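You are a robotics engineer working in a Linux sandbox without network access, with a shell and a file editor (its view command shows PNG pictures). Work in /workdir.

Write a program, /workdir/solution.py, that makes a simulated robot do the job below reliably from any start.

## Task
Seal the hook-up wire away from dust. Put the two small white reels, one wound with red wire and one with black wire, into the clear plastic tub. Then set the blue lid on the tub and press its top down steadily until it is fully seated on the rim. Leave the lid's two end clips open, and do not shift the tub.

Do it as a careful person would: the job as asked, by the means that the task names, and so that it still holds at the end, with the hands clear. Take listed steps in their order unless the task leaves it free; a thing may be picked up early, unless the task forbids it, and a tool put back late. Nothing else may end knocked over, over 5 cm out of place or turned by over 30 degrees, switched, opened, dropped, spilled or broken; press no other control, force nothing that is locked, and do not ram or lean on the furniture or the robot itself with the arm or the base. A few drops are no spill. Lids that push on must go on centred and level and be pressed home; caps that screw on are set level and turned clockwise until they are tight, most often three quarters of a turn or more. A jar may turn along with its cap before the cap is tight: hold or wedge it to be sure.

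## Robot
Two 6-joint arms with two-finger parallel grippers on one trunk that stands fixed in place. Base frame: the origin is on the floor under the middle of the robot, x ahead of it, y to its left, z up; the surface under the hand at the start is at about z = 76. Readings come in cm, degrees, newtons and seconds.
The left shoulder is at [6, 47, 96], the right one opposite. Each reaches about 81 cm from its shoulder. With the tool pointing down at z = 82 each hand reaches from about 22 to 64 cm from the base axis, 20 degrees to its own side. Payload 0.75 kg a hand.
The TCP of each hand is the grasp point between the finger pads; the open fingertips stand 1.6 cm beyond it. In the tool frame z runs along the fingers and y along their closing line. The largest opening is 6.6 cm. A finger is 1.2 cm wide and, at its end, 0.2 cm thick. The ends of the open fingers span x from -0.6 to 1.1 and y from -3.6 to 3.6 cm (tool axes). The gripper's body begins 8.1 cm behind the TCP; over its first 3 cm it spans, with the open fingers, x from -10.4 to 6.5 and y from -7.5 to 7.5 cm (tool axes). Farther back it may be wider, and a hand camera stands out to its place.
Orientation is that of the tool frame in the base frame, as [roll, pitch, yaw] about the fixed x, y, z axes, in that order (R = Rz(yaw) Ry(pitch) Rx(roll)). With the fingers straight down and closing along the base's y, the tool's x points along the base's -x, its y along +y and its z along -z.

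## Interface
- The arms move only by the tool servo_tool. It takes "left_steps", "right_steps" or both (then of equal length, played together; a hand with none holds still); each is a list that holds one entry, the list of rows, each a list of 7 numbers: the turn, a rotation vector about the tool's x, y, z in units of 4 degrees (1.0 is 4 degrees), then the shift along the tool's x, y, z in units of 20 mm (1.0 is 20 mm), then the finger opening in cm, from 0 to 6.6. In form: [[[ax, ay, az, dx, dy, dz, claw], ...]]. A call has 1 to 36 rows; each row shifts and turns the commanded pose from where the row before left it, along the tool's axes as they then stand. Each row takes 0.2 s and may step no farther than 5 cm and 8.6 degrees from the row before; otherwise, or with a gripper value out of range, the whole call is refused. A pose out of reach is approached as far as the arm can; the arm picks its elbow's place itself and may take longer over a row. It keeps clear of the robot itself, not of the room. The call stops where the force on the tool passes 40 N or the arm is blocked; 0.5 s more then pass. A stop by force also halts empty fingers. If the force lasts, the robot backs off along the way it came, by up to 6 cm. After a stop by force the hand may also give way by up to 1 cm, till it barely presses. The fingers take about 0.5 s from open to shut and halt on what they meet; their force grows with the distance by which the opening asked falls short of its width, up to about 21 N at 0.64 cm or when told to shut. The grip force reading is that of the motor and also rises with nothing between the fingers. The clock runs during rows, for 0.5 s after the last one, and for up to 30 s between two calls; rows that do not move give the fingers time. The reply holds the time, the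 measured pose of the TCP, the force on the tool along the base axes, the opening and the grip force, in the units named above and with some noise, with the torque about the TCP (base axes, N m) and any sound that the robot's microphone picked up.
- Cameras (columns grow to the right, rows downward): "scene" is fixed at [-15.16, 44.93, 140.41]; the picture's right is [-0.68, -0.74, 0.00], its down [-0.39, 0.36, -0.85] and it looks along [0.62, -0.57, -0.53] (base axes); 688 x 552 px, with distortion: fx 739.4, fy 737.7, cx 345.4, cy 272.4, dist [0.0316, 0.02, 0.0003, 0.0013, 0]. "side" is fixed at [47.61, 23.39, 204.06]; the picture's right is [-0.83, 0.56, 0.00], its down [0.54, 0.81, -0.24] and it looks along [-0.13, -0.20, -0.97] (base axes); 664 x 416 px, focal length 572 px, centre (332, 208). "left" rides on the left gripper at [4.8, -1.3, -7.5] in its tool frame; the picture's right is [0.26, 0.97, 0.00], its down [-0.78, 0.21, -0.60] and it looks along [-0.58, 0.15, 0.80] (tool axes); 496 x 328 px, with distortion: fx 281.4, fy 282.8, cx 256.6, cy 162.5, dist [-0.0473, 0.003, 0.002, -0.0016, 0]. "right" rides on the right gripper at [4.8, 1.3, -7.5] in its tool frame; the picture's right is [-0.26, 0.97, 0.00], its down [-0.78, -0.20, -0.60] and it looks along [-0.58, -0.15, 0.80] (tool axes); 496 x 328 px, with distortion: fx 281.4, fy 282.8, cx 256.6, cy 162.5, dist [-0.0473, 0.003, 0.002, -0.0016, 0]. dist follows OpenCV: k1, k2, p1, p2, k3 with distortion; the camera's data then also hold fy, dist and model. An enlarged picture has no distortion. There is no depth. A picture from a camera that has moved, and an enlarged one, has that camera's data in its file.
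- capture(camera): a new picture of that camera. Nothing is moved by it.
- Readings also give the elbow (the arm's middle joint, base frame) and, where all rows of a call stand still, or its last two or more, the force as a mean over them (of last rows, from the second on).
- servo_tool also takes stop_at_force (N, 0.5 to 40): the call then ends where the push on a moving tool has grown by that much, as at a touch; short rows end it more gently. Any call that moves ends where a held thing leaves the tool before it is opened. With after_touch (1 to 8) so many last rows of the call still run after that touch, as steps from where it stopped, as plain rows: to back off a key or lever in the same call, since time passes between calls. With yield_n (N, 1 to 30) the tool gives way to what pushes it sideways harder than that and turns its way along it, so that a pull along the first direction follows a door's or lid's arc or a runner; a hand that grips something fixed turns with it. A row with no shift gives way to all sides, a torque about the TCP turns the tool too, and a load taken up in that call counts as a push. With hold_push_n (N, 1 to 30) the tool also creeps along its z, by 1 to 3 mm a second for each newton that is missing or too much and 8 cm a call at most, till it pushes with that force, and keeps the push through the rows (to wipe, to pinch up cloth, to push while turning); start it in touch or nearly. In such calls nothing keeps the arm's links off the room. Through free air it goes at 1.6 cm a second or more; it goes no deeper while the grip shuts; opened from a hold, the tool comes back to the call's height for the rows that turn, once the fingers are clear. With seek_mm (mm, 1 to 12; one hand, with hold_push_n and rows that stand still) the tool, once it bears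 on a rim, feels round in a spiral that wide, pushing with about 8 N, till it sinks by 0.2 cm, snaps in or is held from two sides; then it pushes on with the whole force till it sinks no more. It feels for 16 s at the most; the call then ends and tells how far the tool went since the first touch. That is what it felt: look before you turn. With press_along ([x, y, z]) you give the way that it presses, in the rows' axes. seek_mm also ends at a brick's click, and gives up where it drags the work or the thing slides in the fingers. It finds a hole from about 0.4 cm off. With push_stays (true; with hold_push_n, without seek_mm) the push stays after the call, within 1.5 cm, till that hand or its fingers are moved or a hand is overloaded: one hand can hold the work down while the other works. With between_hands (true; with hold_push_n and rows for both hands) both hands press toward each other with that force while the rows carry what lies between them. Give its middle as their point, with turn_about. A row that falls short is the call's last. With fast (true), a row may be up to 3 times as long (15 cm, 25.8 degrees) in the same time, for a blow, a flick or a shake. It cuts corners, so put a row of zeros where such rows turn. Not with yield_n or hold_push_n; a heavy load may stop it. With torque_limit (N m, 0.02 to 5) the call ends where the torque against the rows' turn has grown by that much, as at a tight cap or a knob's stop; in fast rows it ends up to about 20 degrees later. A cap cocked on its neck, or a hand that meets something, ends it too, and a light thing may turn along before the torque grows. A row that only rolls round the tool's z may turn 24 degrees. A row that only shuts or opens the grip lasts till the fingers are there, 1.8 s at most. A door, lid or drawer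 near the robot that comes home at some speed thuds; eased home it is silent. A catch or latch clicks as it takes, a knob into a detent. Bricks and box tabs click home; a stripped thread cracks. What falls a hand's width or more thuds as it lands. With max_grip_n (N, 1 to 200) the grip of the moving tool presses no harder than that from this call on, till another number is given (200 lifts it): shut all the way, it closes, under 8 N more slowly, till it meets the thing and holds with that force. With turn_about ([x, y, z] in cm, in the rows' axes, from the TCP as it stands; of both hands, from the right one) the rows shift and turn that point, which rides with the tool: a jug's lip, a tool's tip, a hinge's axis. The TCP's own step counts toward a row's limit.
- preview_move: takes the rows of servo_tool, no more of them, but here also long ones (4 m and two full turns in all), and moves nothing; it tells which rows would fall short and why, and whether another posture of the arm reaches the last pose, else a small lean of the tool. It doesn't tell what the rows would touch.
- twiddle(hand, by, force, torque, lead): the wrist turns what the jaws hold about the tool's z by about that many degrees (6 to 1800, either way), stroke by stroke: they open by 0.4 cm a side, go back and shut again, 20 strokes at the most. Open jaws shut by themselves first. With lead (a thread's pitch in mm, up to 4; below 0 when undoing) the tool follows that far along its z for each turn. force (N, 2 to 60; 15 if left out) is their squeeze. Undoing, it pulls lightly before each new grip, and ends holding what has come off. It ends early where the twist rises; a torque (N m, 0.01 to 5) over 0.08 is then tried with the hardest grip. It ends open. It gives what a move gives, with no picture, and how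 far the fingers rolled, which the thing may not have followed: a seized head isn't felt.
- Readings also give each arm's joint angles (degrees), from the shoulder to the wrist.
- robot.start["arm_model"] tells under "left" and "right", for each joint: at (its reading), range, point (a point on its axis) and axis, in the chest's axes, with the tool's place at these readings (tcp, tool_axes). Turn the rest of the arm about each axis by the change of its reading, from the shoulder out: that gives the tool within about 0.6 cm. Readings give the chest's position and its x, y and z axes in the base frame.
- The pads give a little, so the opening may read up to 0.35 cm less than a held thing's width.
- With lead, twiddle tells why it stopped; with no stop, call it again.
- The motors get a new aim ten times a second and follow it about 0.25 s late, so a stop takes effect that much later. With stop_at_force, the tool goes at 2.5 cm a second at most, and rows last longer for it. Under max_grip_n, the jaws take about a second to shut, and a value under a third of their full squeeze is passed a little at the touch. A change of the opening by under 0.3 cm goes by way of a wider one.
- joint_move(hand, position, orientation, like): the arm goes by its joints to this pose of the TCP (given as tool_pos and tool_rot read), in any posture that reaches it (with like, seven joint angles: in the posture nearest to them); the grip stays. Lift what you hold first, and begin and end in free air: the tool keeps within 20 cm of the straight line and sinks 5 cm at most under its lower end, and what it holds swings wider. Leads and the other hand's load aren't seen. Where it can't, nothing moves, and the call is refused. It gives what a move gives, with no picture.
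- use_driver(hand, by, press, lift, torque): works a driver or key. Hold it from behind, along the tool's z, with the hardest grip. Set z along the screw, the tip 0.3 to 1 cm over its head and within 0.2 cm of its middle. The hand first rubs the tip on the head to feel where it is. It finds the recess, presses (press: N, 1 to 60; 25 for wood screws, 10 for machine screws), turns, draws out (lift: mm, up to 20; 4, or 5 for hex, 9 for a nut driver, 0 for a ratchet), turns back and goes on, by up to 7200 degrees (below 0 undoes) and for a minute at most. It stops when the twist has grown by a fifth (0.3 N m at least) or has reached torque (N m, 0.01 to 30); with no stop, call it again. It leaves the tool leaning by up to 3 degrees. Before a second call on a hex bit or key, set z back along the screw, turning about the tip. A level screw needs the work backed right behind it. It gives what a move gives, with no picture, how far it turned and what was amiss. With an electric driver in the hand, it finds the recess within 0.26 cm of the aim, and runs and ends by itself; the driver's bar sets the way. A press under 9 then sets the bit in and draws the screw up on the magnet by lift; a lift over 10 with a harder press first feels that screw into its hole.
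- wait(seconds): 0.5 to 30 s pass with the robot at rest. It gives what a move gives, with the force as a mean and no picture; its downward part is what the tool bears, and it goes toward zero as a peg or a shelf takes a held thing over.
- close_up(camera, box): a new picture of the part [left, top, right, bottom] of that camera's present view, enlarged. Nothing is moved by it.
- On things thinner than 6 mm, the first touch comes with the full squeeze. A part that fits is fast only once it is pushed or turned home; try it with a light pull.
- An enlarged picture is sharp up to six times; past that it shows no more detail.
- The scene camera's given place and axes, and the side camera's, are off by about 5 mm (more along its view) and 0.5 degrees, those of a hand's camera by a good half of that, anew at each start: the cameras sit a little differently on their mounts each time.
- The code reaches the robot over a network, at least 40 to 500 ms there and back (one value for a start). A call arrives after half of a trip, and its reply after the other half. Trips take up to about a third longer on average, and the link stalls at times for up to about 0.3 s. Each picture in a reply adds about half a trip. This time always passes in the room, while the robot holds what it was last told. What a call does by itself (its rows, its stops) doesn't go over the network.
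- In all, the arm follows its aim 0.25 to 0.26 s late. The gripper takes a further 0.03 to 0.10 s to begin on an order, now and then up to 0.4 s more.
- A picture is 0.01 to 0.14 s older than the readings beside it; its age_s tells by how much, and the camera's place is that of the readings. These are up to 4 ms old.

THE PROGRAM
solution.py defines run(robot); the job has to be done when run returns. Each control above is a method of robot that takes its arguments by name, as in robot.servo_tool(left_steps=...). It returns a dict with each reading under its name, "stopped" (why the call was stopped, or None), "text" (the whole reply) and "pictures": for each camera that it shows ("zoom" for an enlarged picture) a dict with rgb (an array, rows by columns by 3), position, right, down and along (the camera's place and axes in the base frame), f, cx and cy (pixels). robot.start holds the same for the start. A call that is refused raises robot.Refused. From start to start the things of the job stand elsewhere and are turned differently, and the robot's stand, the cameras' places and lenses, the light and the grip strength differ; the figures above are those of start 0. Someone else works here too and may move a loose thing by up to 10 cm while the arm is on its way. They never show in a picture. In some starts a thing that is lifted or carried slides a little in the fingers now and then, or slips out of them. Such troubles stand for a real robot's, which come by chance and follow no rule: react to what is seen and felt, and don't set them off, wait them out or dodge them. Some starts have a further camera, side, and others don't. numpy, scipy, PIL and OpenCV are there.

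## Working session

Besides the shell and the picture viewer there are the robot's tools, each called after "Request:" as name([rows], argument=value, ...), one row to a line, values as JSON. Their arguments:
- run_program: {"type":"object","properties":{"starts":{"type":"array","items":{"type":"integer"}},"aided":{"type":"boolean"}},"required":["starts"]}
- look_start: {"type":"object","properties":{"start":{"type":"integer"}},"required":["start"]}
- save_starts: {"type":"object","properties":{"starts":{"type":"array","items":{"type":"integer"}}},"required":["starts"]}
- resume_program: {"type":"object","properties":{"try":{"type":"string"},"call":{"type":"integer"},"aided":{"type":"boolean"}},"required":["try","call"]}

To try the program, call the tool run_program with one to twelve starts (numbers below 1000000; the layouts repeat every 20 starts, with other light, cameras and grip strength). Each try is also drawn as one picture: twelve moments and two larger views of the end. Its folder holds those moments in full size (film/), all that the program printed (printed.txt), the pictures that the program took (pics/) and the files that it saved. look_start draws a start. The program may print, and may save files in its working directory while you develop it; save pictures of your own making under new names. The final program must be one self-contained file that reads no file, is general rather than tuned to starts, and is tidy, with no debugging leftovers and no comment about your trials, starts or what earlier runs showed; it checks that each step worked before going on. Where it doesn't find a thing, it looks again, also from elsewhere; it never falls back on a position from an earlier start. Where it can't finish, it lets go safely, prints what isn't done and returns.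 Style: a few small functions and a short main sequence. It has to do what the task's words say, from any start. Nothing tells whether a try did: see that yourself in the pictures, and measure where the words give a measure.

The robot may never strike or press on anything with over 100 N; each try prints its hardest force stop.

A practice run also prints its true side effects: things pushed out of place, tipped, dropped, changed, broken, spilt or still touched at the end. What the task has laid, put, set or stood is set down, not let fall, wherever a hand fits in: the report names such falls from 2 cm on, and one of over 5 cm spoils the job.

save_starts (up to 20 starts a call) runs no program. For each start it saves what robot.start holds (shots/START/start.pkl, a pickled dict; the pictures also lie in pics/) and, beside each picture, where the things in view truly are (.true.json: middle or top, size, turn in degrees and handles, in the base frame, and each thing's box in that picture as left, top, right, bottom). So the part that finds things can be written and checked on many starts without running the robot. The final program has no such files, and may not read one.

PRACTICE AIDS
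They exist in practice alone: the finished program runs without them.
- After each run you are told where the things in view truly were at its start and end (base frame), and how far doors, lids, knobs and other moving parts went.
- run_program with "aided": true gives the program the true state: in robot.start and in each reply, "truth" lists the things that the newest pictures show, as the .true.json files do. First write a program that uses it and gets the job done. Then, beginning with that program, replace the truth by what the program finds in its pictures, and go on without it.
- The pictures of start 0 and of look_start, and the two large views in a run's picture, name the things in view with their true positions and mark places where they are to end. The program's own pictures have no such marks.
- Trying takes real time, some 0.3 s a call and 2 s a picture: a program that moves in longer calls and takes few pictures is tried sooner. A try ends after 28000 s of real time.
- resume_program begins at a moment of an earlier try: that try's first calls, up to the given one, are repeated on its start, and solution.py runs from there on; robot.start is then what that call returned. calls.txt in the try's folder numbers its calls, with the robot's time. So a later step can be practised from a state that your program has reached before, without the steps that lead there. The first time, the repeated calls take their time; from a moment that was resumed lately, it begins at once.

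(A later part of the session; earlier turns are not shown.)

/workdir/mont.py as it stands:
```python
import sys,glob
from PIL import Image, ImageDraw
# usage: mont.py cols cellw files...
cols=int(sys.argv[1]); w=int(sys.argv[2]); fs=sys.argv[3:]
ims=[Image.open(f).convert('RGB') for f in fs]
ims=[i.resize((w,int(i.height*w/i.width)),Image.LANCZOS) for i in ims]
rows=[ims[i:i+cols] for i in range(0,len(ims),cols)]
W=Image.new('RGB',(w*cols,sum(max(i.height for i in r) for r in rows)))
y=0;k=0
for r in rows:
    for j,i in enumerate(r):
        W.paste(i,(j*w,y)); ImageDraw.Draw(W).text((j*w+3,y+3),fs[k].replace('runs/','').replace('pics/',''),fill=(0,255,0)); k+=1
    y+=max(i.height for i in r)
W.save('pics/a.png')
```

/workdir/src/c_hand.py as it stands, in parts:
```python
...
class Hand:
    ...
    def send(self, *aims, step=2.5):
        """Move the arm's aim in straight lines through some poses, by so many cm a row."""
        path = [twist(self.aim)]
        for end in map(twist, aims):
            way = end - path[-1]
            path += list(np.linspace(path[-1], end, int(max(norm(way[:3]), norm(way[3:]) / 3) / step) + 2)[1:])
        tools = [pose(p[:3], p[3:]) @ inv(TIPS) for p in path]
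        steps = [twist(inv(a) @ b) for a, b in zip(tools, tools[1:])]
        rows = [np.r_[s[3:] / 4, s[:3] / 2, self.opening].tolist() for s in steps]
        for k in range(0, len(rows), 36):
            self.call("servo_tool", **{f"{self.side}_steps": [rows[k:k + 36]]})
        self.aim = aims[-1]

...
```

View /workdir/pics/a.png

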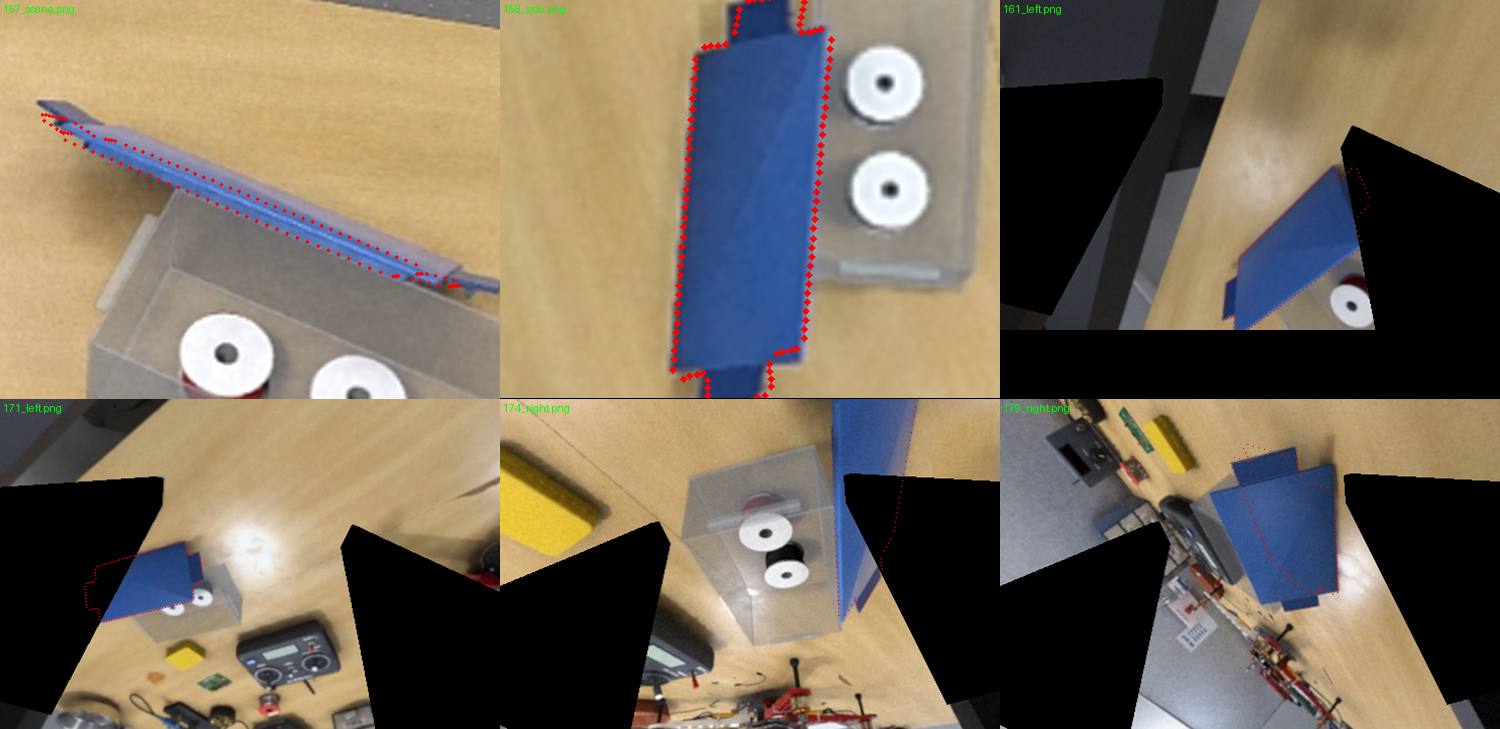

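Request:
run_program(starts=[900,901,902,903,904,905,906,907,908,909])

```text
start 900: the program ran to its end; ended at 261 s after 147 calls; force stops 0; side effects: none; picture: runs/039_start900/film.png
truly, at the start (base frame, cm): red wire reel middle [45.7, -16.0, 77.2], turned -177.0 degrees; spares tub middle [46.2, 3.7, 79.0], turned -75.0 degrees; black wire reel middle [47.9, 18.9, 77.2], turned -9.0 degrees; left lid clip middle [32.0, 14.5, 76.7], turned to 99.9 degrees (shut 0.0, open 100.0); tub lid middle [32.0, 5.0, 76.3], turned -90.0 degrees; right lid clip middle [32.0, -4.5, 76.7], turned to 99.9 degrees (shut 0.0, open 100.0); sponge middle [57.5, 2.5, 76.9]; transmitter bind button middle [62.4, 15.7, 80.2], slid to -0.0 (shut 0.0, open 0.2)
truly, at the end (base frame, cm): red wire reel middle [47.5, -0.9, 77.4], turned -170.0 degrees; spares tub middle [46.3, 3.5, 79.0], turned -75.0 degrees; black wire reel middle [45.6, 4.4, 77.4], turned 88.0 degrees; fourth motor middle [55.5, 42.8, 83.4], turned to 0.0 degrees (shut 0.0, open 360.0); left lid clip middle [43.8, 12.7, 82.3], turned to 100.0 degrees (shut 0.0, open 100.0); right lid clip middle [48.8, -5.7, 82.3], turned to 100.0 degrees (shut 0.0, open 100.0); tub lid middle [46.3, 3.5, 82.0], turned -75.0 degrees; steel parts dish middle [62.5, -34.0, 78.1], turned -90.0 degrees
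truly, parts that move: left lid clip turns from 0 (shut) to 100 (open) degrees: 99.9 at the start, 98.1 to 100 on the way, 100 at the end; right lid clip turns from 0 (shut) to 100 (open) degrees: 99.9 at the start, 99.9 to 100 on the way, 100 at the end; transmitter bind button slides from 0 (shut) to 2 (open) mm: -0 at the start, -0 to -0 on the way, -0 at the end; fourth motor turns from 0 (shut) to 360 (open) degrees: 0 at the start, 0 to 0 on the way, 0 at the end; red arming switch turns from -22 (shut) to 22 (open) degrees: -22 at the start, -22 to -22 on the way, -22 at the end; yaw stick turns from -26 (shut) to 26 (open) degrees: 0 at the start, 0 to 0 on the way, 0 at the end; transmitter power switch turns from -22 (shut) to 22 (open) degrees: -22 at the start, -22 to -22 on the way, -22 at the end; flux remover spray trigger turns from 0 (shut) to 20 (open) degrees: -0 at the start, -0 to -0 on the way, -0 at the end

start 901: the program ran to its end; ended at 295 s after 158 calls; force stops 1, the hardest at 40 N; side effects: none; picture: runs/039_start901/film.png
truly, at the start (base frame, cm): red wire reel middle [42.2, -11.8, 77.2], turned 175.0 degrees; spares tub middle [45.0, 0.0, 79.0], turned -90.0 degrees; black wire reel middle [33.8, 16.4, 77.2], turned 165.0 degrees; right lid clip middle [32.0, -9.5, 76.7], turned to 99.9 degrees (shut 0.0, open 100.0); tub lid middle [32.0, 0.0, 76.3], turned -90.0 degrees; left lid clip middle [32.0, 9.5, 76.7], turned to 99.9 degrees (shut 0.0, open 100.0); sponge middle [57.5, -2.5, 76.9]; fourth propeller nut middle [55.5, 37.8, 86.9], turned -90.0 degrees; transmitter bind button middle [62.4, 10.7, 80.2], slid to -0.0 (shut 0.0, open 0.2); fourth motor middle [55.5, 37.8, 83.4], turned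 to 0.0 degrees (shut 0.0, open 360.0); red arming switch middle [63.6, 22.9, 81.4], turned to -22.0 degrees (shut -22.0, open 22.0); yaw stick middle [68.1, 10.9, 82.3], turned to 0.0 degrees (shut -26.0, open 26.0); transmitter power switch middle [68.3, 16.0, 81.4], turned to -22.0 degrees (shut -22.0, open 22.0); throttle stick middle [68.1, 21.0, 81.9], turned to -26.0 degrees (shut -26.0, open 26.0); radio transmitter middle [71.9, 15.5, 78.3], turned -98.0 degrees; green power board middle [70.0, -5.0, 76.2], turned -84.0 degrees
truly, at the end (base frame, cm): red wire reel middle [46.0, 0.0, 77.4], turned 85.0 degrees; spares tub middle [45.4, -0.2, 79.0], turned -88.0 degrees; black wire reel middle [45.9, 5.3, 77.4], turned 112.0 degrees; fourth propeller nut middle [55.5, 37.8, 86.9], turned -90.0 degrees; fourth motor middle [55.5, 37.8, 83.4], turned to 0.0 degrees (shut 0.0, open 360.0); right lid clip middle [45.7, -9.8, 82.3], turned to 100.0 degrees (shut 0.0, open 100.0); left lid clip middle [45.1, 9.2, 82.3], turned to 100.0 degrees (shut 0.0, open 100.0); radio module middle [61.9, 54.5, 84.4], turned -40.0 degrees; red arming switch middle [63.6, 22.9, 81.4], turned to -22.0 degrees (shut -22.0, open 22.0); steel parts dish middle [62.5, -39.0, 78.1], turned -90.0 degrees; tub lid middle [45.4, -0.3, 81.9], turned -88.0 degrees
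truly, parts that move: right lid clip turns from 0 (shut) to 100 (open) degrees: 99.9 at the start, 99.9 to 100 on the way, 100 at the end; left lid clip turns from 0 (shut) to 100 (open) degrees: 99.9 at the start, 98 to 100 on the way, 100 at the end; transmitter bind button slides from 0 (shut) to 2 (open) mm: -0 at the start, -0 to -0 on the way, -0 at the end; fourth motor turns from 0 (shut) to 360 (open) degrees: 0 at the start, 0 to 0 on the way, 0 at the end; red arming switch turns from -22 (shut) to 22 (open) degrees: -22 at the start, -22 to -22 on the way, -22 at the end; yaw stick turns from -26 (shut) to 26 (open) degrees: 0 at the start, 0 to 0 on the way, 0 at the end; transmitter power switch turns from -22 (shut) to 22 (open) degrees: -22 at the start, -22 to -22 on the way, -22 at the end; throttle stick turns from -26 (shut) to 26 (open) degrees: -26 at the start, -26 to -26 on the way, -26 at the end

start 902: the program ran to its end; ended at 262 s after 152 calls; force stops 0; side effects: none; picture: runs/039_start902/film.png
truly, at the start (base frame, cm): red wire reel middle [45.7, -17.8, 77.2], turned -17.0 degrees; spares tub middle [46.5, 7.6, 79.0], turned -179.0 degrees; black wire reel middle [30.3, 19.8, 77.2], turned 77.0 degrees; right lid clip middle [32.0, -9.5, 76.7], turned to 99.9 degrees (shut 0.0, open 100.0); tub lid middle [32.0, 0.0, 76.3], turned -90.0 degrees; left lid clip middle [32.0, 9.5, 76.7], turned to 99.9 degrees (shut 0.0, open 100.0); fourth propeller nut middle [55.5, 37.8, 86.9], turned -90.0 degrees; fourth motor middle [55.5, 37.8, 83.4], turned to 0.0 degrees (shut 0.0, open 360.0); sponge middle [57.5, -2.5, 76.9]
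truly, at the end (base frame, cm): red wire reel middle [51.7, 8.1, 77.4], turned -133.0 degrees; spares tub middle [46.8, 7.5, 79.0], turned -179.0 degrees; black wire reel middle [45.1, 7.5, 77.4], turned 40.0 degrees; fourth propeller nut middle [55.5, 37.8, 86.9], turned -90.0 degrees; fourth motor middle [55.5, 37.8, 83.4], turned to 0.0 degrees (shut 0.0, open 360.0); left lid clip middle [37.3, 7.3, 82.3], turned to 100.0 degrees (shut 0.0, open 100.0); tub lid middle [46.8, 7.5, 82.0], turned 1.0 degrees; radio module middle [61.9, 54.5, 84.4], turned -40.0 degrees; red arming switch middle [63.6, 22.9, 81.4], turned to -22.0 degrees (shut -22.0, open 22.0); steel parts dish middle [62.5, -39.0, 78.1], turned -90.0 degrees
truly, parts that move: right lid clip turns from 0 (shut) to 100 (open) degrees: 99.9 at the start, 99.9 to 100 on the way, 100 at the end; left lid clip turns from 0 (shut) to 100 (open) degrees: 99.9 at the start, 98.1 to 100 on the way, 100 at the end; fourth motor turns from 0 (shut) to 360 (open) degrees: 0 at the start, 0 to 0 on the way, 0 at the end; transmitter bind button slides from 0 (shut) to 2 (open) mm: -0 at the start, -0 to -0 on the way, -0 at the end; yaw stick turns from -26 (shut) to 26 (open) degrees: 0 at the start, 0 to 0 on the way, 0 at the end; throttle stick turns from -26 (shut) to 26 (open) degrees: -26 at the start, -26 to -26 on the way, -26 at the end; red arming switch turns from -22 (shut) to 22 (open) degrees: -22 at the start, -22 to -22 on the way, -22 at the end; transmitter power switch turns from -22 (shut) to 22 (open) degrees: -22 at the start, -22 to -22 on the way, -22 at the end

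start 903: the program ran to its end; ended at 359 s after 169 calls; force stops 0; side effects: none; picture: runs/039_start903/film.png
truly, at the start (base frame, cm): red wire reel middle [35.2, -17.3, 77.2], turned 180.0 degrees; spares tub middle [46.1, 7.6, 79.0], turned 104.0 degrees; black wire reel middle [43.3, 20.2, 77.2], turned 82.0 degrees; right lid clip middle [32.0, -4.5, 76.7], turned to 99.9 degrees (shut 0.0, open 100.0); tub lid middle [32.0, 5.0, 76.3], turned -90.0 degrees; left lid clip middle [32.0, 14.5, 76.7], turned to 99.9 degrees (shut 0.0, open 100.0); sponge middle [57.5, 2.5, 76.9]; transmitter bind button middle [62.4, 15.7, 80.2], slid to -0.0 (shut 0.0, open 0.2); steel parts dish middle [62.5, -34.0, 78.1], turned -90.0 degrees; fourth propeller nut middle [55.5, 42.8, 86.9], turned -90.0 degrees; green power board middle [70.0, 0.0, 76.2], turned -84.0 degrees
truly, at the end (base frame, cm): red wire reel middle [47.7, 2.3, 77.4], turned -142.0 degrees; spares tub middle [46.2, 7.5, 79.0], turned 104.0 degrees; black wire reel middle [46.1, 9.0, 77.4], turned 167.0 degrees; left lid clip middle [43.9, 16.7, 82.3], turned to 100.0 degrees (shut 0.0, open 100.0); fourth propeller nut middle [55.5, 42.8, 86.9], turned -90.0 degrees; fourth motor middle [55.5, 42.8, 83.4], turned to 0.0 degrees (shut 0.0, open 360.0); tub lid middle [46.2, 7.5, 82.0], turned -76.0 degrees; red arming switch middle [63.6, 27.9, 81.4], turned to -22.0 degrees (shut -22.0, open 22.0); steel parts dish middle [62.5, -34.0, 78.1], turned -90.0 degrees
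truly, parts that move: right lid clip turns from 0 (shut) to 100 (open) degrees: 99.9 at the start, 99.9 to 100 on the way, 100 at the end; left lid clip turns from 0 (shut) to 100 (open) degrees: 99.9 at the start, 98.1 to 100 on the way, 100 at the end; transmitter bind button slides from 0 (shut) to 2 (open) mm: -0 at the start, -0 to -0 on the way, -0 at the end; fourth motor turns from 0 (shut) to 360 (open) degrees: 0 at the start, 0 to 0 on the way, 0 at the end; red arming switch turns from -22 (shut) to 22 (open) degrees: -22 at the start, -22 to -22 on the way, -22 at the end; yaw stick turns from -26 (shut) to 26 (open) degrees: 0 at the start, 0 to 0 on the way, 0 at the end; transmitter power switch turns from -22 (shut) to 22 (open) degrees: -22 at the start, -22 to -22 on the way, -22 at the end; throttle stick turns from -26 (shut) to 26 (open) degrees: -26 at the start, -26 to -26 on the way, -26 at the end
stow_reels: the reel is not where it was

start 904: the program ran to its end; ended at 305 s after 140 calls; force stops 0; side effects: none; picture: runs/039_start904/film.png
truly, at the start (base frame, cm): red wire reel middle [42.9, -17.4, 77.2], turned 91.0 degrees; spares tub middle [47.3, -3.2, 79.0], turned -83.0 degrees; black wire reel middle [37.5, 10.2, 77.2], turned 66.0 degrees; left lid clip middle [32.0, 4.5, 76.7], turned to 99.9 degrees (shut 0.0, open 100.0); right lid clip middle [32.0, -14.5, 76.7], turned to 99.9 degrees (shut 0.0, open 100.0); tub lid middle [32.0, -5.0, 76.3], turned -90.0 degrees; fourth propeller nut middle [55.5, 32.8, 86.9], turned -90.0 degrees; fourth motor middle [55.5, 32.8, 83.4], turned to 0.0 degrees (shut 0.0, open 360.0); red arming switch middle [63.6, 17.9, 81.4], turned to -22.0 degrees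 (shut -22.0, open 22.0); transmitter bind button middle [62.4, 5.7, 80.2], slid to -0.0 (shut 0.0, open 0.2); sponge middle [57.5, -7.5, 76.9]; throttle stick middle [68.1, 16.0, 81.9], turned to -26.0 degrees (shut -26.0, open 26.0); transmitter power switch middle [68.3, 11.0, 81.4], turned to -22.0 degrees (shut -22.0, open 22.0); yaw stick middle [68.1, 5.9, 82.3], turned to 0.0 degrees (shut -26.0, open 26.0); radio transmitter middle [71.9, 10.5, 78.3], turned -98.0 degrees
truly, at the end (base frame, cm): red wire reel middle [48.4, 2.6, 77.4], turned 39.0 degrees; spares tub middle [47.3, -2.8, 79.0], turned -83.0 degrees; black wire reel middle [49.5, -4.4, 77.4], turned 127.0 degrees; fourth propeller nut middle [55.5, 32.8, 86.9], turned -90.0 degrees; fourth motor middle [55.5, 32.8, 83.4], turned to 0.0 degrees (shut 0.0, open 360.0); right lid clip middle [48.5, -12.2, 82.3], turned to 100.0 degrees (shut 0.0, open 100.0); left lid clip middle [46.1, 6.6, 82.3], turned to 100.0 degrees (shut 0.0, open 100.0); radio module middle [61.9, 49.5, 84.4], turned -40.0 degrees; third motor middle [52.8, 64.5, 83.4], turned to 0.0 degrees (shut 0.0, open 360.0); tub lid middle [47.3, -2.8, 82.0], turned -83.0 degrees; steel washer middle [61.7, -46.4, 77.5], turned -90.0 degrees; steel parts dish middle [62.5, -44.0, 78.1], turned -90.0 degrees
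truly, parts that move: left lid clip turns from 0 (shut) to 100 (open) degrees: 99.9 at the start, 99.9 to 100 on the way, 100 at the end; right lid clip turns from 0 (shut) to 100 (open) degrees: 99.9 at the start, 98.1 to 100 on the way, 100 at the end; fourth motor turns from 0 (shut) to 360 (open) degrees: 0 at the start, 0 to 0 on the way, 0 at the end; red arming switch turns from -22 (shut) to 22 (open) degrees: -22 at the start, -22 to -22 on the way, -22 at the end; transmitter bind button slides from 0 (shut) to 2 (open) mm: -0 at the start, -0 to -0 on the way, -0 at the end; throttle stick turns from -26 (shut) to 26 (open) degrees: -26 at the start, -26 to -26 on the way, -26 at the end; transmitter power switch turns from -22 (shut) to 22 (open) degrees: -22 at the start, -22 to -22 on the way, -22 at the end; yaw stick turns from -26 (shut) to 26 (open) degrees: 0 at the start, 0 to 0 on the way, 0 at the end
stow_reels: the reel is not where it was

start 905: the program ran to its end; ended at 246 s after 119 calls; force stops 0; side effects: none; picture: runs/039_start905/film.png
truly, at the start (base frame, cm): red wire reel middle [35.5, -8.2, 77.2], turned 123.0 degrees; spares tub middle [46.3, 3.8, 79.0], turned -89.0 degrees; black wire reel middle [37.8, 18.3, 77.2], turned -17.0 degrees; right lid clip middle [32.0, -4.5, 76.7], turned to 99.9 degrees (shut 0.0, open 100.0); tub lid middle [32.0, 5.0, 76.3], turned -90.0 degrees; left lid clip middle [32.0, 14.5, 76.7], turned to 99.9 degrees (shut 0.0, open 100.0); sponge middle [57.5, 2.5, 76.9]; transmitter bind button middle [62.4, 15.7, 80.2], slid to -0.0 (shut 0.0, open 0.2); green power board middle [70.0, 0.0, 76.2], turned -84.0 degrees; yaw stick middle [68.1, 15.9, 82.3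], turned to 0.0 degrees (shut -26.0, open 26.0); fourth motor middle [55.5, 42.8, 83.4], turned to 0.0 degrees (shut 0.0, open 360.0); steel parts dish middle [62.5, -34.0, 78.1], turned -90.0 degrees
truly, at the end (base frame, cm): red wire reel middle [48.0, 4.0, 77.4], turned 179.0 degrees; spares tub middle [46.5, 3.6, 79.0], turned -88.0 degrees; black wire reel middle [47.9, -1.8, 77.4], turned 20.0 degrees; fourth motor middle [55.5, 42.8, 83.4], turned to 0.0 degrees (shut 0.0, open 360.0); left lid clip middle [46.2, 13.1, 82.3], turned to 100.0 degrees (shut 0.0, open 100.0); right lid clip middle [46.7, -5.9, 82.3], turned to 100.0 degrees (shut 0.0, open 100.0); red arming switch middle [63.6, 27.9, 81.4], turned to -22.0 degrees (shut -22.0, open 22.0); tub lid middle [46.5, 3.6, 82.0], turned -88.0 degrees; steel parts dish middle [62.5, -34.0, 78.1], turned -90.0 degrees
truly, parts that move: right lid clip turns from 0 (shut) to 100 (open) degrees: 99.9 at the start, 99.9 to 100 on the way, 100 at the end; left lid clip turns from 0 (shut) to 100 (open) degrees: 99.9 at the start, 98 to 100 on the way, 100 at the end; transmitter bind button slides from 0 (shut) to 2 (open) mm: -0 at the start, -0 to -0 on the way, -0 at the end; yaw stick turns from -26 (shut) to 26 (open) degrees: 0 at the start, 0 to 0 on the way, 0 at the end; fourth motor turns from 0 (shut) to 360 (open) degrees: 0 at the start, 0 to 0 on the way, 0 at the end; throttle stick turns from -26 (shut) to 26 (open) degrees: -26 at the start, -26 to -26 on the way, -26 at the end; red arming switch turns from -22 (shut) to 22 (open) degrees: -22 at the start, -22 to -22 on the way, -22 at the end; transmitter power switch turns from -22 (shut) to 22 (open) degrees: -22 at the start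, -22 to -22 on the way, -22 at the end

start 906: the program ran to its end; ended at 267 s after 147 calls; force stops 0; side effects: none; picture: runs/039_start906/film.png
truly, at the start (base frame, cm): red wire reel middle [45.5, -14.7, 77.2], turned 141.0 degrees; spares tub middle [45.0, 5.0, 79.0], turned -90.0 degrees; black wire reel middle [36.0, 20.4, 77.2], turned 90.0 degrees; right lid clip middle [32.0, -4.5, 76.7], turned to 99.9 degrees (shut 0.0, open 100.0); left lid clip middle [32.0, 14.5, 76.7], turned to 99.9 degrees (shut 0.0, open 100.0); tub lid middle [32.0, 5.0, 76.3], turned -90.0 degrees; fourth propeller nut middle [55.5, 42.8, 86.9], turned -90.0 degrees; transmitter bind button middle [62.4, 15.7, 80.2], slid to -0.0 (shut 0.0, open 0.2); red arming switch middle [63.6, 27.9, 81.4], turned to -22.0 degrees (shut -22.0, open 22.0); sponge middle [57.5, 2.5, 76.9]; yaw stick middle [68.1, 15.9, 82.3], turned to 0.0 degrees (shut -26.0, open 26.0); transmitter power switch middle [68.3, 21.0, 81.4], turned to -22.0 degrees (shut -22.0, open 22.0); throttle stick middle [68.1, 26.0, 81.9], turned to -26.0 degrees (shut -26.0, open 26.0); radio transmitter middle [71.9, 20.5, 78.3], turned -98.0 degrees; steel parts dish middle [62.5, -34.0, 78.1], turned -90.0 degrees; steel washer middle [61.7, -36.4, 77.5], turned -90.0 degrees
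truly, at the end (base frame, cm): red wire reel middle [45.1, -0.4, 77.4], turned 161.0 degrees; spares tub middle [45.1, 4.9, 79.0], turned -90.0 degrees; black wire reel middle [46.3, 6.3, 77.4], turned -178.0 degrees; fourth propeller nut middle [55.5, 42.8, 86.9], turned -90.0 degrees; fourth motor middle [55.5, 42.8, 83.4], turned to 0.0 degrees (shut 0.0, open 360.0); left lid clip middle [45.0, 14.4, 82.3], turned to 100.0 degrees (shut 0.0, open 100.0); right lid clip middle [45.1, -4.6, 82.3], turned to 100.0 degrees (shut 0.0, open 100.0); tub lid middle [45.1, 4.9, 82.0], turned -90.0 degrees; steel washer middle [61.7, -36.4, 77.5], turned -90.0 degrees
truly, parts that move: right lid clip turns from 0 (shut) to 100 (open) degrees: 99.9 at the start, 99.9 to 100 on the way, 100 at the end; left lid clip turns from 0 (shut) to 100 (open) degrees: 99.9 at the start, 98 to 100 on the way, 100 at the end; transmitter bind button slides from 0 (shut) to 2 (open) mm: -0 at the start, -0 to -0 on the way, -0 at the end; red arming switch turns from -22 (shut) to 22 (open) degrees: -22 at the start, -22 to -22 on the way, -22 at the end; yaw stick turns from -26 (shut) to 26 (open) degrees: 0 at the start, 0 to 0 on the way, 0 at the end; transmitter power switch turns from -22 (shut) to 22 (open) degrees: -22 at the start, -22 to -22 on the way, -22 at the end; throttle stick turns from -26 (shut) to 26 (open) degrees: -26 at the start, -26 to -26 on the way, -26 at the end; fourth motor turns from 0 (shut) to 360 (open) degrees: 0 at the start, 0 to 0 on the way, 0 at the end

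start 907: the program ran to its end; ended at 221 s after 119 calls; force stops 0; side effects: none; picture: runs/039_start907/film.png
truly, at the start (base frame, cm): red wire reel middle [46.0, -14.4, 77.2], turned -90.0 degrees; spares tub middle [47.8, 3.6, 79.0], turned 87.0 degrees; black wire reel middle [42.1, 17.0, 77.2], turned -91.0 degrees; right lid clip middle [32.0, -4.5, 76.7], turned to 99.9 degrees (shut 0.0, open 100.0); tub lid middle [32.0, 5.0, 76.3], turned -90.0 degrees; left lid clip middle [32.0, 14.5, 76.7], turned to 99.9 degrees (shut 0.0, open 100.0); sponge middle [57.5, 2.5, 76.9]; fourth propeller nut middle [55.5, 42.8, 86.9], turned -90.0 degrees; transmitter bind button middle [62.4, 15.7, 80.2], slid to -0.0 (shut 0.0, open 0.2)
truly, at the end (base frame, cm): red wire reel middle [49.4, 2.8, 77.4], turned -141.0 degrees; spares tub middle [48.0, 3.6, 79.0], turned 88.0 degrees; black wire reel middle [47.2, 6.9, 77.4], turned -31.0 degrees; fourth propeller nut middle [55.5, 42.8, 86.9], turned -90.0 degrees; fourth motor middle [55.5, 42.8, 83.4], turned to 0.0 degrees (shut 0.0, open 360.0); left lid clip middle [48.4, 13.1, 82.3], turned to 100.0 degrees (shut 0.0, open 100.0); right lid clip middle [47.6, -5.9, 82.3], turned to 100.0 degrees (shut 0.0, open 100.0); red arming switch middle [63.6, 27.9, 81.4], turned to -22.0 degrees (shut -22.0, open 22.0); steel parts dish middle [62.5, -34.0, 78.1], turned -90.0 degrees; tub lid middle [48.0, 3.6, 82.0], turned -92.0 degrees
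truly, parts that move: right lid clip turns from 0 (shut) to 100 (open) degrees: 99.9 at the start, 99.9 to 100 on the way, 100 at the end; left lid clip turns from 0 (shut) to 100 (open) degrees: 99.9 at the start, 98 to 100 on the way, 100 at the end; transmitter bind button slides from 0 (shut) to 2 (open) mm: -0 at the start, -0 to -0 on the way, -0 at the end; fourth motor turns from 0 (shut) to 360 (open) degrees: 0 at the start, 0 to 0 on the way, 0 at the end; red arming switch turns from -22 (shut) to 22 (open) degrees: -22 at the start, -22 to -22 on the way, -22 at the end; yaw stick turns from -26 (shut) to 26 (open) degrees: 0 at the start, 0 to 0 on the way, 0 at the end; transmitter power switch turns from -22 (shut) to 22 (open) degrees: -22 at the start, -22 to -22 on the way, -22 at the end; throttle stick turns from -26 (shut) to 26 (open) degrees: -26 at the start, -26 to -26 on the way, -26 at the end

start 908: the program ran to its end; ended at 270 s after 123 calls; force stops 0; side effects: none; picture: runs/039_start908/film.png
truly, at the start (base frame, cm): red wire reel middle [68.3, 44.4, 77.2], turned -48.0 degrees; spares tub middle [61.3, 59.5, 79.0], turned 134.0 degrees; black wire reel middle [45.3, 76.2, 77.2], turned 83.0 degrees; left lid clip middle [40.7, 61.2, 76.7], turned to 99.9 degrees (shut 0.0, open 100.0); tub lid middle [47.4, 54.4, 76.3], turned -45.0 degrees; right lid clip middle [54.1, 47.7, 76.7], turned to 99.9 degrees (shut 0.0, open 100.0)
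truly, at the end (base frame, cm): red wire reel middle [61.1, 60.9, 77.4], turned -37.0 degrees; spares tub middle [61.5, 59.5, 79.0], turned 134.0 degrees; black wire reel middle [65.1, 56.5, 77.4], turned 85.0 degrees
truly, parts that move: left lid clip turns from 0 (shut) to 100 (open) degrees: 99.9 at the start, 98.1 to 100 on the way, 100 at the end; right lid clip turns from 0 (shut) to 100 (open) degrees: 99.9 at the start, 99.9 to 100 on the way, 100 at the end; transmitter bind button slides from 0 (shut) to 2 (open) mm: -0 at the start, -0 to -0 on the way, -0 at the end; yaw stick turns from -26 (shut) to 26 (open) degrees: 0 at the start, 0 to 0 on the way, 0 at the end; transmitter power switch turns from -22 (shut) to 22 (open) degrees: -22 at the start, -22 to -22 on the way, -22 at the end; red arming switch turns from -22 (shut) to 22 (open) degrees: -22 at the start, -22 to -22 on the way, -22 at the end; throttle stick turns from -26 (shut) to 26 (open) degrees: -26 at the start, -26 to -26 on the way, -26 at the end; fourth motor turns from 0 (shut) to 360 (open) degrees: 0 at the start, 0 to 0 on the way, 0 at the end

start 909: the program ran to its end; ended at 237 s after 125 calls; force stops 0; side effects: none; picture: runs/039_start909/film.png
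truly, at the start (base frame, cm): red wire reel middle [38.8, -12.6, 77.2], turned -132.0 degrees; spares tub middle [45.8, 5.7, 79.0], turned -92.0 degrees; black wire reel middle [39.9, 19.7, 77.2], turned 47.0 degrees; left lid clip middle [32.0, 14.5, 76.7], turned to 99.9 degrees (shut 0.0, open 100.0); right lid clip middle [32.0, -4.5, 76.7], turned to 99.9 degrees (shut 0.0, open 100.0); tub lid middle [32.0, 5.0, 76.3], turned -90.0 degrees; transmitter bind button middle [62.4, 15.7, 80.2], slid to -0.0 (shut 0.0, open 0.2); red arming switch middle [63.6, 27.9, 81.4], turned to -22.0 degrees (shut -22.0, open 22.0); yaw stick middle [68.1, 15.9, 82.3], turned to 0.0 degrees (shut -26.0, open 26.0); throttle stick middle [68.1, 26.0, 81.9], turned to -26.0 degrees (shut -26.0, open 26.0); sponge middle [57.5, 2.5, 76.9]; transmitter power switch middle [68.3, 21.0, 81.4], turned to -22.0 degrees (shut -22.0, open 22.0); radio transmitter middle [71.9, 20.5, 78.3], turned -98.0 degrees
truly, at the end (base frame, cm): red wire reel middle [44.5, 0.4, 77.4], turned -98.0 degrees; spares tub middle [45.8, 5.6, 79.0], turned -92.0 degrees; black wire reel middle [47.1, 6.4, 77.4], turned 103.0 degrees; left lid clip middle [46.1, 15.0, 82.3], turned to 100.0 degrees (shut 0.0, open 100.0); tub lid middle [45.7, 5.5, 81.9], turned -92.0 degrees; red arming switch middle [63.6, 27.9, 81.4], turned to -22.0 degrees (shut -22.0, open 22.0); right lid clip middle [45.4, -4.0, 82.3], turned to 100.0 degrees (shut 0.0, open 100.0); steel parts dish middle [62.5, -34.0, 78.1], turned -90.0 degrees; steel washer middle [63.7, -31.8, 77.5], turned -90.0 degrees
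truly, parts that move: left lid clip turns from 0 (shut) to 100 (open) degrees: 99.9 at the start, 98 to 100 on the way, 100 at the end; right lid clip turns from 0 (shut) to 100 (open) degrees: 99.9 at the start, 99.9 to 100 on the way, 100 at the end; transmitter bind button slides from 0 (shut) to 2 (open) mm: -0 at the start, -0 to -0 on the way, -0 at the end; red arming switch turns from -22 (shut) to 22 (open) degrees: -22 at the start, -22 to -22 on the way, -22 at the end; yaw stick turns from -26 (shut) to 26 (open) degrees: 0 at the start, 0 to 0 on the way, 0 at the end; throttle stick turns from -26 (shut) to 26 (open) degrees: -26 at the start, -26 to -26 on the way, -26 at the end; transmitter power switch turns from -22 (shut) to 22 (open) degrees: -22 at the start, -22 to -22 on the way, -22 at the end; flux remover spray trigger turns from 0 (shut) to 20 (open) degrees: -0 at the start, -0 to -0 on the way, -0 at the end
```

```bash
cd /workdir
tail -62 runs/039_start901/calls.txt | sed 's/servo_tool/m/; s/capture/C/; s/ s / /' | tr '\n' ';'; echo
A=$(ls runs/039_start908/film/* | tail -1); B=$(ls runs/039_start908/pics/*_left.png | tail -1); C=$(ls runs/038_start910/film/* | tail -1); python3 mont.py 3 500 $A $B $C $(ls runs/039_start901/pics/*.png | tail -6)
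```

```text
97 175.3 C;98 178.2 m;99 178.3 C;100 180.8 m;101 182.1 m;102 184.0 m;103 185.2 m;104 187.0 m;105 188.2 m;106 192.5 m;107 193.8 m;108 197.2 m;109 198.9 m;110 199.9 m;111 202.2 m;112 203.6 m;113 203.7 C;114 206.7 m;115 206.8 C;116 210.4 m;117 212.2 m;118 213.9 m;119 214.9 m;120 215.1 C;121 218.2 m;122 219.3 m;123 220.5 m;124 221.6 m;125 223.2 m;126 225.4 m;127 225.6 C;128 227.6 m;129 229.3 m;130 229.4 C;131 232.0 m;132 232.1 C;133 234.8 m;134 238.2 m;135 242.7 m;136 244.4 m;137 249.2 m;138 250.5 m;139 254.3 m;140 255.4 m;141 257.7 m;142 258.9 m;143 259.1 C;144 261.8 m;145 263.6 m;146 265.3 m;147 266.4 m;148 268.0 m;149 271.3 m;150 273.9 m;151 276.4 m;152 279.1 m;153 284.7 m;154 286.2 m;155 287.4 m;156 289.4 m;157 289.6 C;158 295.0 m;
```

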